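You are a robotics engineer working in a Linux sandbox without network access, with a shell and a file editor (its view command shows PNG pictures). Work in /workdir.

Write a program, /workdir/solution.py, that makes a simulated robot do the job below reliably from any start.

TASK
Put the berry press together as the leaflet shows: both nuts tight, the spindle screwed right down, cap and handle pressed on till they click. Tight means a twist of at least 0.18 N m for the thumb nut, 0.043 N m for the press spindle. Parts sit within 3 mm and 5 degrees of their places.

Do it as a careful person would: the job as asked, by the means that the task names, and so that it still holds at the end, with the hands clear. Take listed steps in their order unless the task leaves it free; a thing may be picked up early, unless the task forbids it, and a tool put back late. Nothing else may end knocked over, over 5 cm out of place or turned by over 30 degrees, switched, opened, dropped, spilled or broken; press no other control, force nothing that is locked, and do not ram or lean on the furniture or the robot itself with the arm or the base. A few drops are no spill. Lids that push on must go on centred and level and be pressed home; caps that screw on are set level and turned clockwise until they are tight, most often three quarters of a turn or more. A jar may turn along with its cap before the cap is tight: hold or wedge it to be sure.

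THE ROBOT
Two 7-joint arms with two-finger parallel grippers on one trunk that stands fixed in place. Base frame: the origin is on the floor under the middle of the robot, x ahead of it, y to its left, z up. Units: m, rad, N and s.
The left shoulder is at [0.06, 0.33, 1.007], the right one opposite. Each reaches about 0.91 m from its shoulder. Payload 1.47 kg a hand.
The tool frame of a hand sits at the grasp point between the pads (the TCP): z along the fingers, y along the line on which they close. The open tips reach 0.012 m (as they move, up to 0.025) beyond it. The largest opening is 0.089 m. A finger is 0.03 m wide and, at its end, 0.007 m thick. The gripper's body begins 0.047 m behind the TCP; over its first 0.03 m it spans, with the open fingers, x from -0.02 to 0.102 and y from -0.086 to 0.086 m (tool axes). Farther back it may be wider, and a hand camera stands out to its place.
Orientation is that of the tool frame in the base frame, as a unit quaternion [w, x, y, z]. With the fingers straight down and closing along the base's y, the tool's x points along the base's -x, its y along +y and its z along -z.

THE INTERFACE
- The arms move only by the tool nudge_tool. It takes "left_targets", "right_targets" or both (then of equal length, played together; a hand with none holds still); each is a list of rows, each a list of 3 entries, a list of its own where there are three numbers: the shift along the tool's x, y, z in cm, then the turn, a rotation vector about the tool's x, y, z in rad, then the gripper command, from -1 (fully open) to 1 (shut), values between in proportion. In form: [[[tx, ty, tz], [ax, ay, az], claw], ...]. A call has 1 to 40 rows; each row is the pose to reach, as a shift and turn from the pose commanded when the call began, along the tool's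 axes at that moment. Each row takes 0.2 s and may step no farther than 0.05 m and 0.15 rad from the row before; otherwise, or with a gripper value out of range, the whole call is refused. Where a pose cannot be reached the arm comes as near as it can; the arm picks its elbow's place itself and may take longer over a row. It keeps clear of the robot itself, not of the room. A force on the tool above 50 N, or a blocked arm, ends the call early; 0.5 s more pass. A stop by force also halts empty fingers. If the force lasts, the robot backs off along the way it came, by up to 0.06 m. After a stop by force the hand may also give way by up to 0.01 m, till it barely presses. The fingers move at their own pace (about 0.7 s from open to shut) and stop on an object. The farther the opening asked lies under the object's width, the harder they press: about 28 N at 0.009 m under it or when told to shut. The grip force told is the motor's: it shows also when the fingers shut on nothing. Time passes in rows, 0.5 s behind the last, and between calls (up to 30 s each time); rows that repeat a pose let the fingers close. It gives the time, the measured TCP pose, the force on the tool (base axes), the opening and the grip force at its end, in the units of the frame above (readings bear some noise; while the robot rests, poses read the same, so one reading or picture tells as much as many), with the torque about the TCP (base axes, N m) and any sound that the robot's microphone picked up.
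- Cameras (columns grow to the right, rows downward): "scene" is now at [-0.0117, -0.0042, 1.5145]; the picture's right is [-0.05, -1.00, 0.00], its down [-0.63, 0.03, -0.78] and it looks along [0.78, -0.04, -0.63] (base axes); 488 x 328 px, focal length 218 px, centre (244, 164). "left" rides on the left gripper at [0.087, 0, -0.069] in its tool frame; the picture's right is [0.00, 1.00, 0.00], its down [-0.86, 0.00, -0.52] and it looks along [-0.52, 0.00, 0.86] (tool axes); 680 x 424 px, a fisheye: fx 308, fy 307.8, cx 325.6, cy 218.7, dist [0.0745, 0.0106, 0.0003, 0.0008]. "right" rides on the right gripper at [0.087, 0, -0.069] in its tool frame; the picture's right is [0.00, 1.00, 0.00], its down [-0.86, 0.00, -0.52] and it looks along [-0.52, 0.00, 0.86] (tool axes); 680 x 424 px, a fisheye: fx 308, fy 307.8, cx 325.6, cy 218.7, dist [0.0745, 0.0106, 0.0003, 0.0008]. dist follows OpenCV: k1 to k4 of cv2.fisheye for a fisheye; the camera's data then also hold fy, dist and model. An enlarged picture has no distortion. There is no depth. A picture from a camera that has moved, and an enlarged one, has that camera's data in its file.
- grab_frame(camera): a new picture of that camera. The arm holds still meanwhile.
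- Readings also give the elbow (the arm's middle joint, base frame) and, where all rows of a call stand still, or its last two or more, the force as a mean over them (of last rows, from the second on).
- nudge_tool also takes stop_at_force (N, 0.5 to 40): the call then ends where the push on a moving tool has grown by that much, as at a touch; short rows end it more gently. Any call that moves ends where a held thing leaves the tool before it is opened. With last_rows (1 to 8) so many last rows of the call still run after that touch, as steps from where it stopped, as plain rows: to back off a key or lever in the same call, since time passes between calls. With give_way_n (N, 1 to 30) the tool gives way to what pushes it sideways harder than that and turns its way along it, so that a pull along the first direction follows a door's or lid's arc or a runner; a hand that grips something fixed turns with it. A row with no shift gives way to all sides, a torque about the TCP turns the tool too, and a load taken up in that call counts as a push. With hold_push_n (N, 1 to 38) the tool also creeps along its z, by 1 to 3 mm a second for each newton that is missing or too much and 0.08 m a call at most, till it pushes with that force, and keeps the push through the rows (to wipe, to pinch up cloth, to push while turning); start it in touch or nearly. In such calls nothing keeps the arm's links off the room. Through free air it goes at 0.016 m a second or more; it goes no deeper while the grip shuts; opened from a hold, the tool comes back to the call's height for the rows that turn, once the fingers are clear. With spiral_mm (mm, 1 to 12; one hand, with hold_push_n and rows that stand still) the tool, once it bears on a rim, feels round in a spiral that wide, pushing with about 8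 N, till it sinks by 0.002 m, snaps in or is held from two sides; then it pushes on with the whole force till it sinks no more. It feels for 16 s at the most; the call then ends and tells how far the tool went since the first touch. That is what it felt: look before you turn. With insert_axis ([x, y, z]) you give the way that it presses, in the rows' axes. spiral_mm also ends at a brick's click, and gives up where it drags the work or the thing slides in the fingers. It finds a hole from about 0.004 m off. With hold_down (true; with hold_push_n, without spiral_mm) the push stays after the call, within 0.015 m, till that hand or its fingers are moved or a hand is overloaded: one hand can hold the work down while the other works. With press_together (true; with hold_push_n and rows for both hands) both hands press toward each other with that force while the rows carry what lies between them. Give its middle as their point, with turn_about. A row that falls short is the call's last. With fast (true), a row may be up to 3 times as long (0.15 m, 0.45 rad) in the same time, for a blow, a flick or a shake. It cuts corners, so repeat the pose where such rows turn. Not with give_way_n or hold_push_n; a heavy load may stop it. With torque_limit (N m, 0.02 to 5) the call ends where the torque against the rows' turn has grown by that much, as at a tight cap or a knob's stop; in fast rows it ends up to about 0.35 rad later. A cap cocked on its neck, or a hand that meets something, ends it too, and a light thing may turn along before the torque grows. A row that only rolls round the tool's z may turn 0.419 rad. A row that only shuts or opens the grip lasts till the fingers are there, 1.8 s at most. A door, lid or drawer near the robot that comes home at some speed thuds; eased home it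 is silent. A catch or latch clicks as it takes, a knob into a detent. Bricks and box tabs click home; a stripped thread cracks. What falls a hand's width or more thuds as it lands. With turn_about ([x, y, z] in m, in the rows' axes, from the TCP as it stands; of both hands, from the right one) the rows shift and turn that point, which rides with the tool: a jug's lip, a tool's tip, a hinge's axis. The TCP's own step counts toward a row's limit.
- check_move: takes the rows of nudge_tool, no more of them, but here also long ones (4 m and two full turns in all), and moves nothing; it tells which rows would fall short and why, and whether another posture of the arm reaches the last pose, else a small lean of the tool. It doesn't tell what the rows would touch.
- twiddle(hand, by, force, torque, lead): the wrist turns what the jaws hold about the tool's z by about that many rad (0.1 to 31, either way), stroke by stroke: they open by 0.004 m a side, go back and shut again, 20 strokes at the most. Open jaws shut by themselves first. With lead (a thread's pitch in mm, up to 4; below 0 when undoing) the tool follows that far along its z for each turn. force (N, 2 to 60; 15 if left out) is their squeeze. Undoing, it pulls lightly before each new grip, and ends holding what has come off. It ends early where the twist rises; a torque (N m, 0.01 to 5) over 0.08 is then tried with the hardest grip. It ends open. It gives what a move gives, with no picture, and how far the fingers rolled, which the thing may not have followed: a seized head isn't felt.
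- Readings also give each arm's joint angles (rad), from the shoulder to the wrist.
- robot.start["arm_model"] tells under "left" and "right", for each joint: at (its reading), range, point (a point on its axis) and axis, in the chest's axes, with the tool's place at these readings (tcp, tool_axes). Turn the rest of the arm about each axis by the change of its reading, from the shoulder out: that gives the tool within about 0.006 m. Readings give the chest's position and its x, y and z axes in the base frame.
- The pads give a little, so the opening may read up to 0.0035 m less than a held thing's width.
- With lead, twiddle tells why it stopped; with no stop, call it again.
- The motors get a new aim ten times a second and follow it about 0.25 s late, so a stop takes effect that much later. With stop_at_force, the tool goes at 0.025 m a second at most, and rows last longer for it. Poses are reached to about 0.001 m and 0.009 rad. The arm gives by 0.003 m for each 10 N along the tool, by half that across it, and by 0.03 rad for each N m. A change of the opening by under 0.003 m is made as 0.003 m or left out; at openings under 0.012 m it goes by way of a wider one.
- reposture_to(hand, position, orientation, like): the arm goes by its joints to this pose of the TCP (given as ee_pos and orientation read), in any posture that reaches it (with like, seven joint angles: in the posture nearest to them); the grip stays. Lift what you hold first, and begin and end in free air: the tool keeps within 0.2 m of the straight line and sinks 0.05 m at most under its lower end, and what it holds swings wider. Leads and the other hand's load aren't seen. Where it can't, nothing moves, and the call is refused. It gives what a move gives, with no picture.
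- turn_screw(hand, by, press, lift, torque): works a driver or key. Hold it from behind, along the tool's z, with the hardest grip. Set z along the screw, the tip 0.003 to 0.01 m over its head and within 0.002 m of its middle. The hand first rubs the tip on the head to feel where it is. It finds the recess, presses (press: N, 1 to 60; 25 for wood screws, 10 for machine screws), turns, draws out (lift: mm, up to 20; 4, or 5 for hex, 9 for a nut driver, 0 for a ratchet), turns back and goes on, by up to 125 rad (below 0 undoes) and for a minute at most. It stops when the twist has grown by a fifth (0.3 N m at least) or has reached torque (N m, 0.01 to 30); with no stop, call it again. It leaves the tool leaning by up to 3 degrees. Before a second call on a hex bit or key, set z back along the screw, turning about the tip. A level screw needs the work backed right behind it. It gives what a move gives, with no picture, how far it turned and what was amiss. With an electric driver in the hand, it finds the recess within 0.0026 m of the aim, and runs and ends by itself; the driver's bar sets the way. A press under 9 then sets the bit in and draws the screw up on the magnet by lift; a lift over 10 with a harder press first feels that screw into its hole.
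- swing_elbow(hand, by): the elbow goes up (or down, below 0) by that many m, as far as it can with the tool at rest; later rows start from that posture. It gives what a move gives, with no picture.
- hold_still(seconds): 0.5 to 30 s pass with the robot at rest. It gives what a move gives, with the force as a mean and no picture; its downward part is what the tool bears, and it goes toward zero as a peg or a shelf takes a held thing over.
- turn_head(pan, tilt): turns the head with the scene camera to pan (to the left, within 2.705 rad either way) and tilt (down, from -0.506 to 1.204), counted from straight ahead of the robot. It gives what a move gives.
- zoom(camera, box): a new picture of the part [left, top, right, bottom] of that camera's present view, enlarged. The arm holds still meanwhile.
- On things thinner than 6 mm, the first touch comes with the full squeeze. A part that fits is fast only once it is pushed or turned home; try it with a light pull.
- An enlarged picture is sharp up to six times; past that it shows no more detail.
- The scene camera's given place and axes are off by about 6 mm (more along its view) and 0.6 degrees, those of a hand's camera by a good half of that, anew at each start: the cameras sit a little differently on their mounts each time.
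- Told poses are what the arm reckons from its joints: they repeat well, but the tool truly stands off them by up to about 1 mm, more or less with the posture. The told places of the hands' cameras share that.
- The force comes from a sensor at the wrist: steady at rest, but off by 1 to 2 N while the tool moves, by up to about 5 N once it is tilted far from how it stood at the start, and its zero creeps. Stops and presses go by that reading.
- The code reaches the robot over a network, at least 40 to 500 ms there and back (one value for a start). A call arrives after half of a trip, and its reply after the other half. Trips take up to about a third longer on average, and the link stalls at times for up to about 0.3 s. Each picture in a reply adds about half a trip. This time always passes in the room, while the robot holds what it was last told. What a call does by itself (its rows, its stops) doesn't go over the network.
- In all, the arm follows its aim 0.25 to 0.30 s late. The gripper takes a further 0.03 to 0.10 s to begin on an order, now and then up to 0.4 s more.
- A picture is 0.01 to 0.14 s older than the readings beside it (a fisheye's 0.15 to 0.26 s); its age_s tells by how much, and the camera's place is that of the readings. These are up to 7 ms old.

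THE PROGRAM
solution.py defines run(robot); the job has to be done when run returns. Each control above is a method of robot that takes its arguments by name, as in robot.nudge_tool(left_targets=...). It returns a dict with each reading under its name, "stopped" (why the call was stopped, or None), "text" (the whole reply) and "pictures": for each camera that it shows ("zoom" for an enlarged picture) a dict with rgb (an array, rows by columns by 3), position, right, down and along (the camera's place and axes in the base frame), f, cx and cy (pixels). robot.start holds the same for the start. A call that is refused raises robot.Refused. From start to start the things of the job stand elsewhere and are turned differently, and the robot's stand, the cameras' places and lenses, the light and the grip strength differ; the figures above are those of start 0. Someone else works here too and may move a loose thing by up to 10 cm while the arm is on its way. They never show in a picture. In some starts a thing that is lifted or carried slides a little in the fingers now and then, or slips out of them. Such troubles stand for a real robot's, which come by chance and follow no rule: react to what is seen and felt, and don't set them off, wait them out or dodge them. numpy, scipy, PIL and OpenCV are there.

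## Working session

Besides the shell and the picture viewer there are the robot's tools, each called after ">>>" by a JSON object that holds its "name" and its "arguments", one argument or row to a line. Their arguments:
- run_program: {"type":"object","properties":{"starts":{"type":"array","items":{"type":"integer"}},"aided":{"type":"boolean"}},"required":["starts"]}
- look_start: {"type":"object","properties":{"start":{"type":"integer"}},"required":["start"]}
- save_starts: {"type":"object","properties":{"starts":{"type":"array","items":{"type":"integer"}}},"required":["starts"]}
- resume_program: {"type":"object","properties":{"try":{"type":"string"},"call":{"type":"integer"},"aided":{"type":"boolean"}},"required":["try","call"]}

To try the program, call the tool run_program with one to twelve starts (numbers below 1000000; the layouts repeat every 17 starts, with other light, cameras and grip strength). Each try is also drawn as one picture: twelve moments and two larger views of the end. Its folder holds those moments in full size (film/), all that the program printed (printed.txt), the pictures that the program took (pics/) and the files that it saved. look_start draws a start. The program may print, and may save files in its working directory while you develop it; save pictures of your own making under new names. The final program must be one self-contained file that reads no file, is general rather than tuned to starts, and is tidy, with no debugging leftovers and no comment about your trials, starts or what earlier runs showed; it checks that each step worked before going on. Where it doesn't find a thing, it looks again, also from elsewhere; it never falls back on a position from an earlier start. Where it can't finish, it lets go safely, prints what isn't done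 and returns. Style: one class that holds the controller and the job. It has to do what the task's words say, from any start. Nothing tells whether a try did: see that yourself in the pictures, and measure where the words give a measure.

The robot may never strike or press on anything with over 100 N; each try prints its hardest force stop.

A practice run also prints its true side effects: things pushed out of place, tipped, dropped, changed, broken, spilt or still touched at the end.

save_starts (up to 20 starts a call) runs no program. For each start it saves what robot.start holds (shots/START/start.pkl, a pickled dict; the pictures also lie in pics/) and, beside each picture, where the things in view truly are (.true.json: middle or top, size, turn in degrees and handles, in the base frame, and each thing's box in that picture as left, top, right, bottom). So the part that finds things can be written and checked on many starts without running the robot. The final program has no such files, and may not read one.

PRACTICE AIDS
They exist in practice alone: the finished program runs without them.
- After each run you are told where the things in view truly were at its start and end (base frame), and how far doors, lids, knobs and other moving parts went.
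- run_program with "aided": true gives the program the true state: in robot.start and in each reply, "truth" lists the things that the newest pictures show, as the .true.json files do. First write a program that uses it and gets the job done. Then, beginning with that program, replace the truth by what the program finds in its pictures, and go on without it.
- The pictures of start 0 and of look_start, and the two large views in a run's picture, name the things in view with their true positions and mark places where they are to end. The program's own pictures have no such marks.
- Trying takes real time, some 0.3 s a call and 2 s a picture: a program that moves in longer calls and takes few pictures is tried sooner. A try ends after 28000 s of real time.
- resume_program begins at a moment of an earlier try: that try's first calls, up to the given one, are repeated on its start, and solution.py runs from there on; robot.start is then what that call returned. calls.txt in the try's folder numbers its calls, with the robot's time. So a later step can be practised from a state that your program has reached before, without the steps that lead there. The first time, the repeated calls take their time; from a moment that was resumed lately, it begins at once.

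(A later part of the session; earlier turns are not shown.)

```bash
cd /workdir; cat dev/p2_parts.py; cat dev/p3_find.py
```

```text
# ---------------------------------------------------------------- the parts
# Each part stands on z = 0 of its own frame, the way up that it has in the finished press.

POST, SPOUT, SLOT = 100.7, 100.0, 54.8
FLOOR, SHOULDER, STUD = 72.5, 189.4, 221.4
RACK_SLOTS = [at(x, y, 6) for x in (-30.1, 30.1) for y in (-78.15, -26.05, 26.05, 78.15)]


def pan_model():
    solids = [tube(88.9, 50, 68.5, 84.8, paint="red"), tube(85, 40, 54, paint="red"), tube(64, 54, 70, paint="red"),
              tube(15.9, 38, 58.4, 12.8, at(0, -SPOUT), paint="red")]
    edges = [ring(88.9, 68.5, arc=(-78, 258), count=90), ring(84.8, 68.5, arc=(-78, 258), dark=-1, count=90),
             ring(15.9, 58.4, at(0, -SPOUT), arc=(150, 390)), ring(12.8, 58.4, at(0, -SPOUT), dark=-1)]
    limbs = []
    for k in range(8):
        edges += [line((5, side, FLOOR), (39, side, FLOOR), at(degrees=45 * k), dark=(0, -side, 0)) for side in (1, -1)]
        wall = at(degrees=22.5 + 45 * k)
        edges += [line((64.3, -24, FLOOR - 0.3), (64.3, 24, FLOOR - 0.3), wall, dark=(1, 0, 0)),
                  line((49.1, -16, FLOOR), (49.1, 16, FLOOR), wall, dark=(1, 0, 0))]
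    for post in at(POST), at(-POST):
        solids += [tube(8, 70, SHOULDER, 0, post, paint="steel"), tube(4, SHOULDER, STUD, 0, post, paint="steel"),
                   slab(13, 12, 48, 68, post, paint="red")]
        edges += [ring(8, SHOULDER, post, dark=1, count=24), ring(3, STUD, post, count=16)]
        limbs += [limb(3.9, 192, 220, post, count=10), limb(8, 80, 185, post, count=10)]
    solids += [slab(20, 8.5, 0, 40, at(degrees=45 + 90 * k) @ at(87)) for k in range(4)]
    return model(solids, edges, limbs)


def leaflet_model():
    board = pose(turn=(0, np.radians(30), 0))
    corners = [(0, -212, 0), (0, 212, 0), (0, 212, 302), (0, -212, 302)]
    return model([slab(2, 212, 0, 302, board @ at(2), paint="paper"), slab(95, 210, 0, 3, at(105))],
                 [line(corners[k - 1], corners[k], board, count=30) for k in range(4)])


def rack_model():
    return model([slab(50.2, 107.6, 0, 27, paint="walnut")], box_edges(50.2, 107.6, 0, 27, count=14))


def block_model():
    return model([slab(30, 30, 0, 34, paint="walnut")], box_edges(30, 30, 0, 34) + [ring(7.1, 34, dark=-1, count=24)])


def sieve_model():
    solids = [tube(11, 0, 12.7, paint="steel"), tube(3, 12.7, 28.4, paint="steel"), tube(8, 28.4, 38.9, paint="black"),
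              tube(6, 38.9, 41, paint="black")]
    return model(solids, [ring(11, 0), ring(11, 12.7), ring(8, 28.4), ring(8, 38.9), ring(6, 41, count=24)],
                 [limb(11, 0, 12.7), limb(3, 12.7, 28.4), limb(8, 28.4, 38.9, dark=-1)])


def stave_model():
    return model([slab(5, 17, 0, 95, paint="oak")], box_edges(5, 17, 0, 95))


def hoop_model():
    solids = [tube(68.5, 0, 14, 62.5, paint="steel"), tube(66.7, 14, 16.8, 50.5, paint="steel"),
              tube(53, 16.8, 29.2, 50.5, paint="steel")]
    return model(solids, [ring(70, 0, count=80), ring(66.7, 16.8, count=80), ring(53, 29.2, count=80),
                          ring(50.5, 29.2, count=80)])


def ram_model():
    return model([tube(47.75, 0, 17.8, paint="oak"), tube(16.3, 17.8, 101, paint="oak")],
                 [ring(47.75, 0, count=60), ring(47.75, 17.8, count=60), ring(16.3, 17.8), ring(15.1, 102)],
                 [limb(47.75, 0, 17.8, count=4), limb(16.3, 17.8, 100, count=16)])


def cap_model():
    return model([tube(19.55, 0, 11.75, paint="brass")], [ring(19.55, 0), ring(19.55, 11.75)], [limb(19.55, 0, 11.75)])


def yoke_model():
    solids = [slab(32, 11.8, 0, 18.6, at(side * 52), paint="red") for side in (1, -1)] + [tube(20, 0, 24.4, paint="red")]
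    edges = [ring(20, 24.4), ring(20, 0), ring(6.4, 26, dark=-1, count=30)]
    for end in at(degrees=0), at(degrees=180):
        solids += [tube(13.8, 0, 19.5, 0, end @ at(100.5), paint="red")]
        edges += [ring(13.8, z, end @ at(100.5), arc=(-115, 115), count=24) for z in (0, 19.5)]
        edges += [ring(4.55, 19.5, end @ at(100.5), dark=-1, count=24)]
        edges += [line((20, y, z), (88, y, z), end, count=14) for y in (11.8, -11.8) for z in (0, 18.6)]
    return model(solids, edges)


def nut_model():
    a = np.radians(np.arange(0, 360, 6))
    rim = np.c_[np.cos(a), np.sin(a), 0 * a] * (14.25 + 0.71 * np.cos(6 * a))[:, None]
    along = np.roll(rim, -1, 0) - np.roll(rim, 1, 0)
    edges = [samples(rim + UP * z, along, -unit(rim), EYE) for z in (6, 16.2)]
    return model([tube(13.6, 6, 16.2, paint="black"), tube(8.8, 0, 6, paint="black")],
                 edges + [ring(4.1, 17, count=16), ring(8.8, 0, count=16)], [limb(14.4, 6, 16.2, dark=-1, count=4)])


def spindle_model():
    solids = [tube(5.5, 0, 48.1, paint="steel"), tube(12.5, 48.1, 62.1, paint="steel"), tube(4.8, 62.1, 72.1, paint="steel")]
    return model(solids, [ring(12.5, 48.1), ring(12.5, 62.1), ring(3.8, 72.1, count=16), ring(4.5, 0, count=16)],
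                 [limb(5.6, 2, 46, count=20), limb(12.5, 48.1, 62.1), limb(4.8, 62.1, 71)])


def handle_model():
    solids = [tube(12, 0, 14.6, paint="black"), tube(9.1, 14.6, 17.5, paint="black")]
    edges, limbs = [ring(12, 0, dark=-1), ring(12, 14.6), ring(9.1, 17.5, count=24)], [limb(12, 0, 14.6, dark=-1)]
    for end in at(degrees=0), at(degrees=180):
        bar, knob = end @ pose((0, 0, 9.5 * MM), (0, np.pi / 2, 0)), end @ at(55)
        solids += [tube(4.2, 12, 47, 0, bar, paint="steel"), tube(8.9, 5.8, 13.5, 0, knob, paint="black"),
                   tube(5, 1, 18, 0, knob, paint="black")]
        edges += [ring(8.9, z, knob, dark=-1, count=24) for z in (5.8, 13.5)]
        limbs += [limb(4.2, 13, 46, bar, count=10), limb(8.9, 5.8, 13.5, knob, dark=-1, count=3)]
    return model(solids, edges, limbs)


def joined(*members):
    """One model from pairs of a model and its place."""
    def shifted(rows, T, directions):
        return np.hstack([apply(T, rows[:, :3]), *(rows[:, k:k + 3] @ T[:3, :3].T for k in directions),
                          rows[:, directions[-1] + 3:]])

    return model([solid for shape, T in members for solid in placed(shape["solids"], T)],
                 [shifted(shape["edges"], T, (3, 6)) for shape, T in members],
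                 [shifted(shape["limbs"], T, (3,)) for shape, T in members])


MODELS = dict(pan=pan_model(), leaflet=leaflet_model(), rack=rack_model(), block=block_model(), sieve=sieve_model(),
              stave=stave_model(), hoop=hoop_model(), ram=ram_model(), cap=cap_model(), yoke=yoke_model(),
              nut=nut_model(), spindle=spindle_model(), handle=handle_model())
MODELS["bowl"] = model(MODELS["pan"]["solids"][:3], [ring(88.9, 68.5, count=90), ring(84.8, 68.5, dark=-1, count=90)])
MODELS["spout"] = model([tube(15.9, 38, 58.4, 0, at(0, -SPOUT - 3), paint="red")], [])
MODELS["full rack"] = joined((MODELS["rack"], EYE), *((MODELS["stave"], slot) for slot in RACK_SLOTS))


def tipped(about_y, about_z=0.0):
    return pose(turn=(0, np.radians(about_y), 0)) @ at(degrees=about_z)


# The ways in which a thing can lie on the table, the usual one first, each with the turn (degrees) after
# which it looks the same again; 0 where every turn does.
RESTS = {"rack": [(EYE, 180)], "full rack": [(EYE, 180)],
         "block": [(EYE, 90)],
         "sieve": [(EYE, 0), (tipped(90), 360)],
         "stave": [(tipped(90), 180), (tipped(90, 90), 180), (EYE, 180)],
         "hoop": [(EYE, 0), (tipped(180), 0)],
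         "ram": [(EYE, 0), (tipped(110.5), 360)],
         "cap": [(EYE, 0)],
         "yoke": [(EYE, 180)],
         "nut": [(EYE, 60)],
         "spindle": [(tipped(81.6), 360)],
         "handle": [(EYE, 180)]}


def kind_of(name):
    return name.rstrip(" 0123456789")


def turned(T, period, step=15):
    """The poses that look like T, for a thing that repeats after period degrees about its own z."""
    return np.array([T @ at(degrees=degrees) for degrees in range(0, 360, period or step)])


SYMMETRY = dict(sieve=0, stave=180, hoop=0, ram=0, cap=0, yoke=180, nut=60, spindle=0, handle=180)

# Where the fingers may take a part: the spot (they close along its y), its width there, how deep (mm beyond the
# TCP) the spot lies between the pads, and whether the part can be fitted with that grip.
HOLDS = dict(sieve=[(at(z=33.6), 16, 15, True), (at(z=6.5), 22, 18, False)],
             stave=[(at(z=83, degrees=90), 10, 10, True), (at(z=78), 34, 12, False)],
             hoop=[(at(0, 50.6, 24), 4.8, 19, True)],
             ram=[(at(z=88), 32.6, 12, True), (at(z=45), 32.6, 12, False)],
             cap=[(at(z=6), 39.1, 19.3, True)],
             yoke=[(at(z=12), 40, 14.5, True), (at(42, 0, 10), 23.6, 16, False), (at(68, 0, 10), 23.6, 16, False)],
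             nut=[(at(z=11), 28, 17.5, True)],
             spindle=[(at(z=55), 25, 18, True), (at(z=30), 11.5, 18, False),
                      (at(z=36) @ pose(turn=(np.pi / 2, 0, 0)), 72.1, 12, False)],
             handle=[(at(z=8), 24, 18.5, True)])


# ---------------------------------------------------------------- finding things by their colours

def skin(solids, spacing):
    """Points on the outer faces of solids: position, normal and the number of the solid."""
    def steps(half):
        return np.linspace(-half, half, int(np.ceil(2 * half / spacing)) + 1)

    def circle(radius, z, outward, upward):
        out = np.array([heading(a) for a in np.linspace(0, 2 * np.pi, int(6.3 * radius / spacing) + 4, endpoint=False)])
        return np.hstack([out * radius + UP * z, out * outward + UP * upward])

    found = []
    for number, solid in enumerate(solids):
        half, faces = solid["half"], []
        if "radius" in solid:
            outer, inner = solid["radius"], solid["bore"]
            faces += [circle(outer, z, 1, 0) for z in steps(half[2])]
            faces += [circle((outer + inner) / 2 + r, side * half[2], 0, side)
                      for r in steps((outer - inner) / 2) for side in (1, -1)]
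        else:
            for axis, side in itertools.product(range(3), (1, -1)):
                grid = np.array(list(itertools.product(*[[side * half[k]] if k == axis else steps(half[k]) for k in range(3)])))
                faces.append(np.hstack([grid, np.tile(side * EYE[axis, :3], (len(grid), 1))]))
        faces = np.vstack(faces)
        found.append(np.c_[apply(solid["T"], faces[:, :3]), faces[:, 3:] @ solid["T"][:3, :3].T, np.full(len(faces), number)])
    found = np.vstack(found)
    return found[distance(found[:, :3] + 0.5 * MM * found[:, 3:6], solids) > 0.2 * MM]


def lowest(solid):
    down, half = np.abs(solid["T"][2, :3]), solid["half"]
    return solid["T"][2, 3] - (np.hypot(*down[:2]) * half[0] + down[2] * half[2] if "radius" in solid else down @ half)


def resting(kind, T, height):
    """T raised or lowered until the thing touches a level top at that height."""
    return moved(T, UP * (height - min(lowest(solid) for solid in placed(MODELS[kind]["solids"], T))))


@functools.cache
def surface(kind):
    solids = MODELS[kind]["solids"]
    size = max(norm(solid["T"][:3, 3]) + norm(solid["half"]) for solid in solids)
    points = skin(solids, float(np.clip(size / 25, 2.5 * MM, 10 * MM)))
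    return points[np.random.default_rng(0).permutation(len(points))]


# Ranges of log(red / green), log(blue / green) and log(green), each counted from the table's.
PAINTS = dict(table=((-0.08, 0.11), (-0.09, 0.12), (-1.5, 9)), red=((0.68, 9), (-0.25, 0.5), (-9, 9)),
              walnut=((0.26, 0.85), (-0.16, 0.22), (-3, -0.2)), oak=((0.19, 0.8), (-0.6, 0.03), (-1.8, 9)),
              brass=((0.12, 0.65), (-9, -0.28), (-1.5, 9)), steel=((0.03, 0.27), (0.1, 0.42), (-0.9, 9)),
              black=((-0.08, 0.33), (0.0, 0.5), (-9, -0.5)), paper=((0.11, 0.36), (0.02, 0.35), (-0.4, 9)))


def tones(view):
    logs = np.log(view["soft"] + 8)
    return np.stack([logs[..., 0] - logs[..., 1], logs[..., 2] - logs[..., 1], logs[..., 1]], -1)


def table_tone(views):
    """The commonest greenish tone of these pictures."""
    every = np.vstack([tones(view)[::4, ::4].reshape(-1, 3) for view in views])
    every = every[every[:, 0] + every[:, 1] < -0.25]
    counts, reds, blues = np.histogram2d(every[:, 0], every[:, 1], 60, [(-0.45, 0.02), (-0.7, -0.1)])
    red, blue = np.unravel_index(ndimage.gaussian_filter(counts, 2).argmax(), counts.shape)
    return np.median(every[(np.abs(every[:, :2] - [reds[red], blues[blue]]) < 0.05).all(1)], axis=0)


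def paint_maps(view, table):
    """How well each pixel fits each paint, from 0 to 1."""
    tone = tones(view) - table
    bare = (np.abs(tone[..., :2]) < 0.05).all(-1)
    if bare.mean() > 0.1:
        tone[..., 2] -= np.median(tone[bare, 2])
    maps = {}
    for paint, ranges in PAINTS.items():
        low, high = np.array(ranges, np.float32).T
        maps[paint] = np.clip(0.5 + np.minimum(tone - low, high - tone) / [0.06, 0.06, 0.3], 0, 1).min(-1).astype(np.float32)
    return maps


def in_sight(view, solid):
    centre, size = solid["T"][:3, 3], norm(solid["half"])
    if centre[2] < size + 0.01:
        return centre[2] > -size and norm(centre) < 3 * size + 0.05
    half = np.array(view["rgb"].shape[1::-1]) / 2
    return (np.abs(project(view, centre) - half) < half + 2 * size * view["f"] / (centre[2] - size)).all()


def blank(view, solids):
    """Marks the pixels that solids (in the camera's frame) explain."""
    for solid in solids:
        if "radius" in solid:
            corners = [heading(a) * solid["radius"] + UP * z * solid["half"][2] for a in np.arange(16) * np.pi / 8 for z in (1, -1)]
        else:
            corners = np.array(list(itertools.product((1, -1), repeat=3))) * solid["half"]
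        corners = apply(solid["T"], corners)
        if corners[:, 2].max() > 0.03:
            hull = cv2.convexHull(np.clip(project(view, corners), -2e4, 2e4).astype(np.int32))
            cv2.fillConvexPoly(view["free"], hull, 0)
            cv2.polylines(view["free"], [hull], True, 0, 4)


@functools.cache
def template(kind, eye):
    """What the eye (in the thing's frame) sees: points on the thing, their paints, and points just beside it."""
    solids, points, eye = MODELS[kind]["solids"], surface(kind)[:1200], np.array(eye)
    paints = np.array([solid["paint"] or "" for solid in solids])[points[:, 6].astype(int)]
    facing = (points[:, 3:6] * unit(eye - points[:, :3])).sum(1)
    front = np.flatnonzero((facing > 0.4) & (paints != ""))[:150]
    front = front[~hidden(points[front, :3], eye, solids)]
    beside = points[:, :3] + 5 * MM * unit(points[:, 3:6] - 0.9 * facing[:, None] * unit(eye - points[:, :3]))
    beside = beside[~hidden(2 * beside - eye, eye, solids, -2.5 * MM)][:70]
    return points[front, :3] - 0.7 * MM * points[front, 3:6], paints[front], beside


def likeness(kind, view, T, shifts=np.zeros((1, 3))):
    """How well the colours fit the thing at T plus each shift, from 0 to 1."""
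    seen_as = inv(view["T"]) @ T
    inside, paints, beside = template(kind, tuple(np.round(inv(seen_as)[:3, 3] / 0.06) * 0.06))
    if not len(inside) or not len(beside):
        return np.zeros(len(shifts))

    def read(points, image):
        where = project(view, apply(seen_as, points)[None] + (shifts @ view["T"][:3, :3])[:, None]).astype(np.float32)
        free = cv2.remap(view["free"], where, None, cv2.INTER_NEAREST)
        return (cv2.remap(image, where, None, cv2.INTER_LINEAR) * free + 0.4 * (1 - free)).mean(1)

    names, counts = np.unique(paints, return_counts=True)
    weights = np.sqrt(counts) / np.sqrt(counts).sum()
    body = sum(weight * read(inside[paints == name], view["maps"][name]) for name, weight in zip(names, weights))
    other = sum(weight * read(beside, view["maps"][name]) for name, weight in zip(names, weights))
    return body * (0.7 * (1 - other) + 0.3 * read(beside, view["maps"]["table"]))


def guesses(kind, rest, period, view, table, within=None):
    """Likely poses of a thing that lies on the table that way, the best first; within is a point and a radius."""
    rest = resting(kind, rest, table)
    points = apply(rest, surface(kind)[:, :3])
    middle = (points.max(0) + points.min(0)) / 2
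    rest, size = moved(rest, -middle * [1, 1, 0]), np.linalg.norm((points - middle)[:, :2], axis=1).max()
    step = max(2.5 * MM, size / 12)
    centre, radius = within or ((0.6, 0.0), 0.8)
    spots = np.mgrid[-radius:radius:step, -radius:radius:step].reshape(2, -1).T
    spots = spots[np.linalg.norm(spots, axis=1) < radius] + centre[:2]
    seen = apply(inv(view["T"]), np.c_[spots, np.full(len(spots), middle[2])])
    pixels = project(view, seen).astype(int)
    keep = (pixels >= 0).all(1) & (pixels < view["free"].shape[::-1]).all(1)
    if not keep.any():
        return []
    spots, pixels, window = spots[keep], pixels[keep], int(2 * size * view["f"] / np.median(seen[keep, 2])) + 1

    def share(image, width):
        return cv2.blur(image, (width, width))[pixels[:, 1], pixels[:, 0]]

    keep = share(np.maximum(view["maps"]["table"], 1 - view["free"]), 2 * window) > 0.25
    painted = [(view["maps"][paint] > 0.7) * view["free"] for paint in {s["paint"] for s in MODELS[kind]["solids"]} - {None}]
    for image in painted:
        keep &= share(image, window) > 0.004
    spots = spots[keep & (share(np.max(painted, axis=0), window // 3 + 1 if kind != "hoop" else window) > 0.08)]
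    tile = max(2 * size, 0.08)
    cells, found = np.round(spots / tile) * tile, []
    for cell in np.unique(cells, axis=0):
        shifts = np.pad(spots[(cells == cell).all(1)] - cell, ((0, 0), (0, 1)))
        for yaw in np.radians(np.linspace(0, period, int(np.radians(period) * size / (2 * step)) + 1, endpoint=False)):
            T = flat(*cell, 0, yaw) @ rest
            scores = likeness(kind, view, T, shifts)
            found.append((scores.max(), moved(T, shifts[scores.argmax()])))
    return sorted(found, key=lambda guess: -guess[0])
```

```bash
cd /workdir; cat dev/p4_hand.py; cat dev/p5_robot.py
```

```text
# ---------------------------------------------------------------- the hand and the arm

SHOULDERS = dict(left=np.array([0.06, 0.33, 1.007]), right=np.array([0.06, -0.33, 1.007]))
UPPER_ARM, FOREARM, WRIST_BACK, WRIST_ASIDE = 0.2977, 0.3512, 0.2467, 0.076
WIDEST, ROOM = 0.0888, 0.009
DOWN = pose(turn=(np.pi, 0, 0))
MOUNT = pose((0.0866, 0, -0.0692), (0, -0.5436, 0)) @ flat(yaw=np.pi / 2)


def upright(position, yaw, lean=(0, 0)):
    """A tool pose with the fingers down; they lean toward the level vector lean, by its length."""
    return moved(flat(*position, yaw) @ DOWN, turn=(lean[1], -lean[0], 0))


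def bearing(hand, point):
    return np.arctan2(point[1] - SHOULDERS[hand][1], point[0] - SHOULDERS[hand][0])


def coordinates(hand, T, roll=0.0):
    """Position, yaw and lean of a tool pose; the yaw is counted as the wrist would get there."""
    turn = swing(-UP, T[:3, 2])
    yaw = yaw_of(pose(turn=-turn) @ T @ DOWN)
    middle = bearing(hand, T[:3, 3]) + roll
    return np.array([*T[:3, 3], middle + wrap(yaw - middle), -turn[1], turn[0]])


def fingertip(opening):
    """How far the fingers reach beyond the TCP."""
    return np.interp(opening, [0, 0.022, 0.045, 0.067, 0.089], [0.0245, 0.025, 0.0237, 0.0196, 0.0122])


def finger_solids(opening):
    gap, tip = opening / 2 / MM, fingertip(opening) / MM
    sections = [(gap, gap + 7.2, tip - 18, tip), (gap, gap + 12, tip - 40, tip - 18),
                (gap + 2, gap + 18, tip - 52, tip - 36), (gap + 8, gap + 32, -52, tip - 50), (0, gap + 43, -80, -47)]
    return [slab(15, (outer - inner) / 2, z0, z1, at(0, side * (inner + outer) / 2))
            for inner, outer, z0, z1 in sections for side in (1, -1)] + [slab(21, 52, -77, -47)]


HAND_BODY = [slab(36, 54, -150, -72), slab(12, 17, -125, -75, at(-42)), slab(25, 25, -105, -50, at(87)),
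             slab(25, 15, -135, -90, at(55)), tube(56, -300, -150)]


def wrist_point(hand, T):
    flange = T[:3, 3] - WRIST_BACK * T[:3, 2]
    inward = SHOULDERS[hand] - flange
    return flange + WRIST_ASIDE * unit(inward - T[:3, 2] * (inward @ T[:3, 2]))


def stretch(hand, T):
    """The distance from shoulder to wrist as a share of the arm's length."""
    return norm(wrist_point(hand, T) - SHOULDERS[hand]) / (UPPER_ARM + FOREARM)


def forearm_solid(hand, T):
    """The forearm in the base frame, for an elbow that is about halfway up."""
    wrist = wrist_point(hand, T)
    length = min(norm(wrist - SHOULDERS[hand]), UPPER_ARM + FOREARM)
    way = unit(SHOULDERS[hand] - wrist)
    bend = np.arccos(np.clip((length ** 2 + FOREARM ** 2 - UPPER_ARM ** 2) / (2 * length * FOREARM), -1, 1))
    return tube(55, -60, FOREARM / MM, 0, pose(wrist, swing(UP, unit(way + 0.5 * np.tan(bend) * unit(UP - way * way[2])))))


def backed(T, length):
    """The tool drawn back along its fingers."""
    return moved(T, -length * T[:3, 2])


def drawn_in(hand, T, most=0.975):
    """The pose moved toward the shoulder, on the level, until the arm reaches it."""
    for _ in range(60):
        if stretch(hand, T) <= most:
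            break
        T = moved(T, -0.005 * heading(bearing(hand, T[:3, 3])))
    return T


def strain(hand, poses, opening, table):
    """How awkward each of a stack of tool poses is for the arm; infinite where it won't do."""
    place, across, along = poses[:, :3, 3], poses[:, :3, 0], poses[:, :3, 2]
    lean = np.arccos(np.clip(-along[:, 2], -1, 1))
    inward = SHOULDERS[hand] - place + WRIST_BACK * along
    outward = -unit(inward - along * (inward * along).sum(1, keepdims=True))
    level = unit((place - SHOULDERS[hand]) * [1, 1, 0])
    ahead = level + (along - UP) * (level * along).sum(1, keepdims=True) / np.minimum(along[:, 2:] - 1, -0.1)
    roll = np.arccos(np.clip((across * ahead).sum(1), -1, 1))
    reach = np.max([np.linalg.norm(inward + WRIST_ASIDE * outward - UP * rise, axis=1) for rise in (0, 0.04)], axis=0)
    reach /= UPPER_ARM + FOREARM
    camera = place[:, 2] + 0.112 * across[:, 2] - 0.05 * along[:, 2]
    tips = place[:, 2] + fingertip(opening) * along[:, 2] - np.abs(poses[:, 2, :2]) @ [0.015, opening / 2 + 0.007]
    able = (lean < 1.1) & (roll < 2.5) & (reach < 0.988) & (camera > table + 0.012) & (tips > table + 0.7 * MM)
    return np.where(able, lean + 0.08 * roll ** 2 + 8 * np.maximum(reach - 0.93, 0), np.inf)


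@functools.cache
def grips(kind, final):
    """Grips on a part: the tool's pose in the part's frame, the width held, and a cost."""
    found = []
    for number, (spot, width, depth, fits) in enumerate(HOLDS[kind]):
        if final:
            found += [(turn @ DOWN @ at(z=-depth), width * MM, 0.0) for turn in (spot, spot @ at(degrees=180)) if fits]
            continue
        for degrees, side in itertools.product(range(-180, 180, 10), (0, 180)):
            for aside, deep in (0, depth), (0, 19), (6, 16), (-6, 16), (10, 18.5), (-10, 18.5):
                found.append((spot @ tipped(degrees, side) @ DOWN @ at(-aside, 0, -deep), width * MM,
                              0.5 * number + 0.02 * abs(aside) + 0.02 * (deep - depth)))
    return [(grip, width, cost) for grip, width, cost in found
            if distance(apply(inv(grip), surface(kind)[:, :3]), finger_solids(width + ROOM) + HAND_BODY).min() > 0.5 * MM]


class BerryPress:
    """Drives both arms and puts the berry press together.

    A step that goes wrong raises RuntimeError; the part is then looked for and the step is tried again."""

    def __init__(self, robot):
        self.robot = robot
        self.reading = dict(robot.start)
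        self.lens = {hand: {key: robot.start["pictures"][hand][key] for key in ("f", "cx", "cy", "dist")} for hand in SHOULDERS}
        self.aim = {hand: self.tool(hand) for hand in SHOULDERS}
        self.gap = {hand: WIDEST for hand in SHOULDERS}
        self.mount = {hand: MOUNT for hand in SHOULDERS}
        self.hand = None        # the hand at work; the other one is parked
        self.load = None        # the part in that hand, and its pose in the tool's frame
        self.tone = {}          # the table's colour in each camera
        self.table = None       # the height of the table's top
        self.top = None         # its outline
        self.things = {}        # the poses of all that stands on it
        self.fitted = []        # the parts that sit in the press

    # ------------------------------------------------------------ moving

    def call(self, control, **arguments):
        reply = getattr(self.robot, control)(**arguments)
        self.reading.update(reply)
        return reply

    def tool(self, hand=None):
        w, x, y, z = self.reading[(hand or self.hand) + "_orientation"]
        return pose(self.reading[(hand or self.hand) + "_ee_pos"], Rotation.from_quat([x, y, z, w]).as_rotvec())

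    def opening(self):
        return self.reading[self.hand + "_opening"]

    def route(self, ways, step, turn_step=0.14, dwell=1):
        """The tool's poses on straight lines from its aim through the given poses."""
        roll = self.reading[self.hand + "_joint angles"][6] * (1 if self.hand == "left" else -1)
        here, poses = coordinates(self.hand, self.aim[self.hand], roll), []
        for way in ways:
            there = coordinates(self.hand, way)
            change = there - here
            count = int(max(norm(change[:3]) / step, np.hypot(change[3], norm(change[4:])) / turn_step)) + 1
            poses += [upright(c[:3], c[3], c[4:]) for c in np.linspace(here, there, count + 1)[1:]] + [way] * dwell
            here = there
        return poses

    def rows(self, poses):
        claw = float(np.clip(1 - 2 * self.gap[self.hand] / WIDEST, -1, 1))
        steps = [inv(self.aim[self.hand]) @ T for T in poses]
        return {self.hand + "_targets": [[(step[:3, 3] * 100).tolist(), turn_of(step).tolist(), claw] for step in steps]}

    def play(self, poses, **options):
        """Runs the poses as rows; gives the reason for a stop, or None."""
        for first in range(0, len(poses), 40):
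            part = poses[first:first + 40]
            stopped = self.call("nudge_tool", **self.rows(part), **options)["stopped"]
            error = inv(part[-1]) @ self.tool()
            strayed = norm(error[:3, 3]) > 2.5 * MM or norm(turn_of(error)) > 0.02
            self.aim[self.hand] = self.tool() if stopped or strayed or "hold_push_n" in options else part[-1]
            if stopped:
                return stopped
        return None

    def move(self, *ways, step=0.045):
        stopped = self.play(self.route(ways, step))
        if stopped:
            raise RuntimeError(stopped)

    def feel(self, goal, force, step=0.004):
        """Moves toward the goal until something is touched; gives whether it was."""
        stopped = self.play(self.route([goal], step, dwell=0), stop_at_force=force)
        if stopped and "as was asked" not in stopped:
            raise RuntimeError(stopped)
        return bool(stopped)

    def set_fingers(self, gap):
        self.gap[self.hand] = min(gap, WIDEST)
        self.play([self.aim[self.hand]] * 2)

    def use(self, hand):
        """Parks the hand at work, if it is another one, and goes on with this one."""
        if self.hand not in (None, hand):
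            self.park()
        self.hand = hand

    def park(self):
        self.travel(upright(SHOULDERS[self.hand] * [1, 1.4, 1] + [0.36, 0, 0.09], 0.0))

    # ------------------------------------------------------------ keeping clear

    def cloud(self, *without):
        """Points on all the things, but for those named and the one in the hand."""
        without += (self.load[0],) if self.load else ()
        return np.vstack([np.zeros((0, 3))] + [apply(T, surface(kind_of(name))[:, :3])
                                               for name, T in self.things.items() if name not in without])

    def clearance(self, hand, T, opening, cloud, carried=()):
        """The least room between the hand at T (with the solids that it carries) and the cloud or the table."""
        fingers = finger_solids(opening)
        solids = placed([*fingers, *HAND_BODY, *carried], T) + [forearm_solid(hand, T)]
        room = min(map(lowest, solids)) - self.table + 2 * MM if self.table else np.inf
        for solid in solids:
            near = cloud[np.abs(cloud - solid["T"][:3, 3]).max(1) < norm(solid["half"]) + 0.03]
            if len(near):
                room = min(room, distance(near, [solid]).min())
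        return room

    def travel(self, goal):
        """Goes to the goal by the lowest way that is clear."""
        hand, start, cloud = self.hand, self.aim[self.hand], self.cloud()
        carried = placed(MODELS[kind_of(self.load[0])]["solids"], self.load[1]) if self.load else []
        opening = self.opening() if self.load else max(self.opening(), self.gap[hand])
        ends = [self.clearance(hand, T, opening, cloud, carried) for T in (start, goal)]
        best = None
        for height in np.arange(min(start[2, 3], goal[2, 3]), max(1.17, start[2, 3] + 0.01), 0.035):
            ways = [drawn_in(hand, moved(T, UP * (height - T[2, 3]))) for T in (start, goal) if height > T[2, 3] + MM]
            ways.append(goal)
            spare = np.inf
            for T in self.route(ways, 0.02, 0.2, dwell=0):
                need = min([0.025] + [max(room, 0) + 0.25 * norm(T[:2, 3] - end[:2, 3]) + 0.03 * norm(turn_of(inv(end) @ T))
                                      - 1.5 * MM for room, end in zip(ends, (start, goal))])
                spare = min(spare, self.clearance(hand, T, opening, cloud, carried) - need)
                if best and spare <= best[0]:
                    break
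            else:
                best = spare, ways
            if best[0] >= 0:
                break
        self.move(*best[1])

    # ------------------------------------------------------------ looking

    def picture(self, camera, box):
        shot = self.call("zoom", camera=camera, box=[int(round(edge)) for edge in box])["pictures"]["zoom"]
        axes = Rotation.from_matrix(np.array([shot["right"], shot["down"], shot["along"]]).T)
        view = dict(camera=camera, rgb=np.asarray(shot["rgb"]), f=shot["f"], T=pose(shot["position"], axes.as_rotvec()),
                    centre=np.array([shot["cx"], shot["cy"]]) - 0.5, fingers=[])
        view["soft"] = cv2.GaussianBlur(view["rgb"].astype(np.float32), (0, 0), 0.8)
        if camera in SHOULDERS:
            view["tool"] = view["T"] @ inv(MOUNT)
            view["tool"][:3, 3] = self.reading[camera + "_ee_pos"]
            view["T"] = view["tool"] @ self.mount[camera]
            view["fingers"] = placed(finger_solids(self.opening()), inv(self.mount[camera]))
        return view

    def look_at(self, points, margin=0.01):
        """An enlarged picture from the working hand that takes in the points."""
        seen, lens = apply(inv(self.tool() @ self.mount[self.hand]), points), self.lens[self.hand]
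        angle = np.arctan2(np.hypot(seen[:, 0], seen[:, 1]), seen[:, 2])[:, None]
        bent = angle * (1 + sum(k * angle ** (2 * n + 2) for n, k in enumerate(lens["dist"])))
        pixels = np.clip(unit(seen[:, :2]) * bent * lens["f"] + [lens["cx"], lens["cy"]], (70, 0), (590, 424))
        middle, size = (pixels.max(0) + pixels.min(0)) / 2, np.ptp(pixels, axis=0).max() / 2
        size = max(size + margin * lens["f"] / np.linalg.norm(seen, axis=1).mean(), 60)
        half = np.minimum(size, np.minimum(middle, (680, 424) - middle).clip(20))
        return self.picture(self.hand, np.clip([*(middle - half), *(middle + half)], 0, [680, 424, 680, 424]))

    def points_of(self, name):
        return apply(self.things[name], surface(kind_of(name))[:200, :3])

    def covers(self, view, *without):
        """The solids that may hide something in a view, in its camera's frame."""
        solids = list(view["fingers"])
        for name, T in self.things.items():
            seen_as = inv(view["T"]) @ T
            if name not in without:
                solids += [solid for solid in placed(MODELS[kind_of(name)]["solids"], seen_as) if in_sight(view, solid)]
        return solids

    def prepare(self, view, *without):
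        """Sorts the pixels by paint, and marks those that the known things explain."""
        if "maps" not in view:
            view["maps"] = paint_maps(view, self.tone[view["camera"]])
        view["free"] = np.ones(view["rgb"].shape[:2], np.float32)
        blank(view, self.covers(view, *without))

    def fit(self, name, T, views, reach, lift=1.5 * MM, tilt=0.004, spin=0.1, without=()):
        """The pose near T at which the thing's edges fit the views, and how much of its outline was found."""
        covers = {id(view): self.covers(view, name, *without) for view in views}
        x, support = align(MODELS[kind_of(name)], views, lambda x, view: inv(view["T"]) @ moved(T, x[:3], x[3:]),
                           [reach, reach, lift, tilt, tilt, spin], reach, lambda view: covers[id(view)])
        return moved(T, x[:3], x[3:]), support

    def search(self, name, views, rests, within=None, table=None):
        """The best place for the thing on the table that one of the views shows: its merit, its pose and that view."""
        kind, found = kind_of(name), []
        for view in views:
            self.prepare(view, name)
            for rest, period in rests:
                found += [(score, T, view) for score, T in guesses(kind, rest, period, view, table or self.table, within)[:3]]
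        best = 0.0, None, None
        reach = max(4 * MM, 0.09 * np.abs(surface(kind)[:, :2]).max())
        for _, T, view in sorted(found, key=lambda guess: -guess[0])[:8]:
            T, support = self.fit(name, T, [view], reach, lift=3 * MM if table is None else 0.015)
            best = max(best, (support * likeness(kind, view, T)[0], T, view), key=lambda guess: guess[0])
        return best

    # ------------------------------------------------------------ getting to know the table

    def sweep(self, hand, x=0.56):
        """Pictures from high over this hand's half of the table."""
        self.use(hand)
        self.gap[hand], views = WIDEST, []
        for y in 0.42, 0.12:
            self.travel(upright((x, np.sign(SHOULDERS[hand][1]) * y, 1.09), 0.0, (0.45, 0)))
            views.append(self.picture(hand, (121, 0, 531, 290)))
        self.tone.setdefault(hand, table_tone(views))
        return views

    def find_pan(self, views):
        """The bowl gives the pan's middle; the posts give its turn, and the spout which way round it is."""
        self.things.pop("pan", None)
        for height in [self.table] if self.table else [0.74, 0.71, 0.77, 0.68, 0.80]:
            merit, bowl, view = self.search("bowl", views, [(EYE, 0)], table=height)
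            if merit > 0.15:
                fits = [self.fit("pan", bowl @ at(degrees=degrees), [view], 6 * MM, 0.01) for degrees in range(0, 180, 5)]
                T, support = max(fits, key=lambda fit: fit[1])
                if support > 0.6:
                    spout = [sum(likeness("spout", view, turn)[0] for view in views) for turn in turned(T, 180)]
                    self.things["pan"], self.table = turned(T, 180)[np.argmax(spout)], self.table or T[2, 3]
                    return
        raise RuntimeError("the pan was not found")

    def find_leaflet(self, views):
        """The leaflet stands in the way of the arms and shows pictures of the parts, so it has to be known."""
        for view in views:
            self.prepare(view, "leaflet")
        shifts, found = np.mgrid[-0.3:0.3:0.012, -0.4:0.4:0.012, 0:1].reshape(3, -1).T, []
        for yaw in np.arange(-0.7, 0.7, 0.05):
            T = flat(0.85, 0, self.table, yaw)
            scores = sum(likeness("leaflet", view, T, shifts) for view in views)
            found.append((scores.max(), moved(T, shifts[scores.argmax()])))
        fits = [self.fit("leaflet", T, views, 0.025) for _, T in sorted(found, key=lambda guess: -guess[0])[:4]]
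        T, support = max(fits, key=lambda fit: fit[1])
        self.things["leaflet"] = self.fit("leaflet", T, views, 0.008)[0]

    def find_top(self, views):
        spots = np.mgrid[0.2:1.1:0.01, -0.9:0.9:0.01, 0:1].T[0] + UP * self.table
        bare = np.zeros(spots.shape[:2], bool)
        for view in views:
            where = project(view, apply(inv(view["T"]), spots)).astype(np.float32)
            bare |= cv2.remap(cv2.blur(view["maps"]["table"], (9, 9)), where, None, cv2.INTER_NEAREST) > 0.9
        pieces, _ = ndimage.label(bare)
        self.top = spatial.ConvexHull(spots[pieces == np.bincount(pieces[bare]).argmax(), :2]).equations

    def inside_top(self, points):
        """How far inside the table's edge each point lies."""
        return -(np.asarray(points)[..., :2] @ self.top[:, :2].T + self.top[:, 2]).max(-1)

    def find_things(self, views):
        for name in "full rack", "block", "yoke", "hoop", "ram", "cap", "handle", "nut 1", "nut 2", "sieve", "spindle":
            if name in self.things or name == "full rack" and "rack" in self.things:
                continue
            merit, T, _ = self.search(name, views, RESTS[kind_of(name)][:1])
            if merit > 0.3 and name == "full rack":
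                self.things["rack"] = T
                self.things.update({f"stave {number + 1}": T @ slot for number, slot in enumerate(RACK_SLOTS)})
            elif merit > 0.3:
                self.things[name] = T

    def survey(self):
        self.call("turn_head", pan=0.0, tilt=0.85)
        self.hand = "right"
        self.park()
        views = self.sweep("left") + self.sweep("right")
        self.find_pan(views)
        self.find_top(views)
        self.find_leaflet(views[1::2])
        self.find_things(views)
        return views
```

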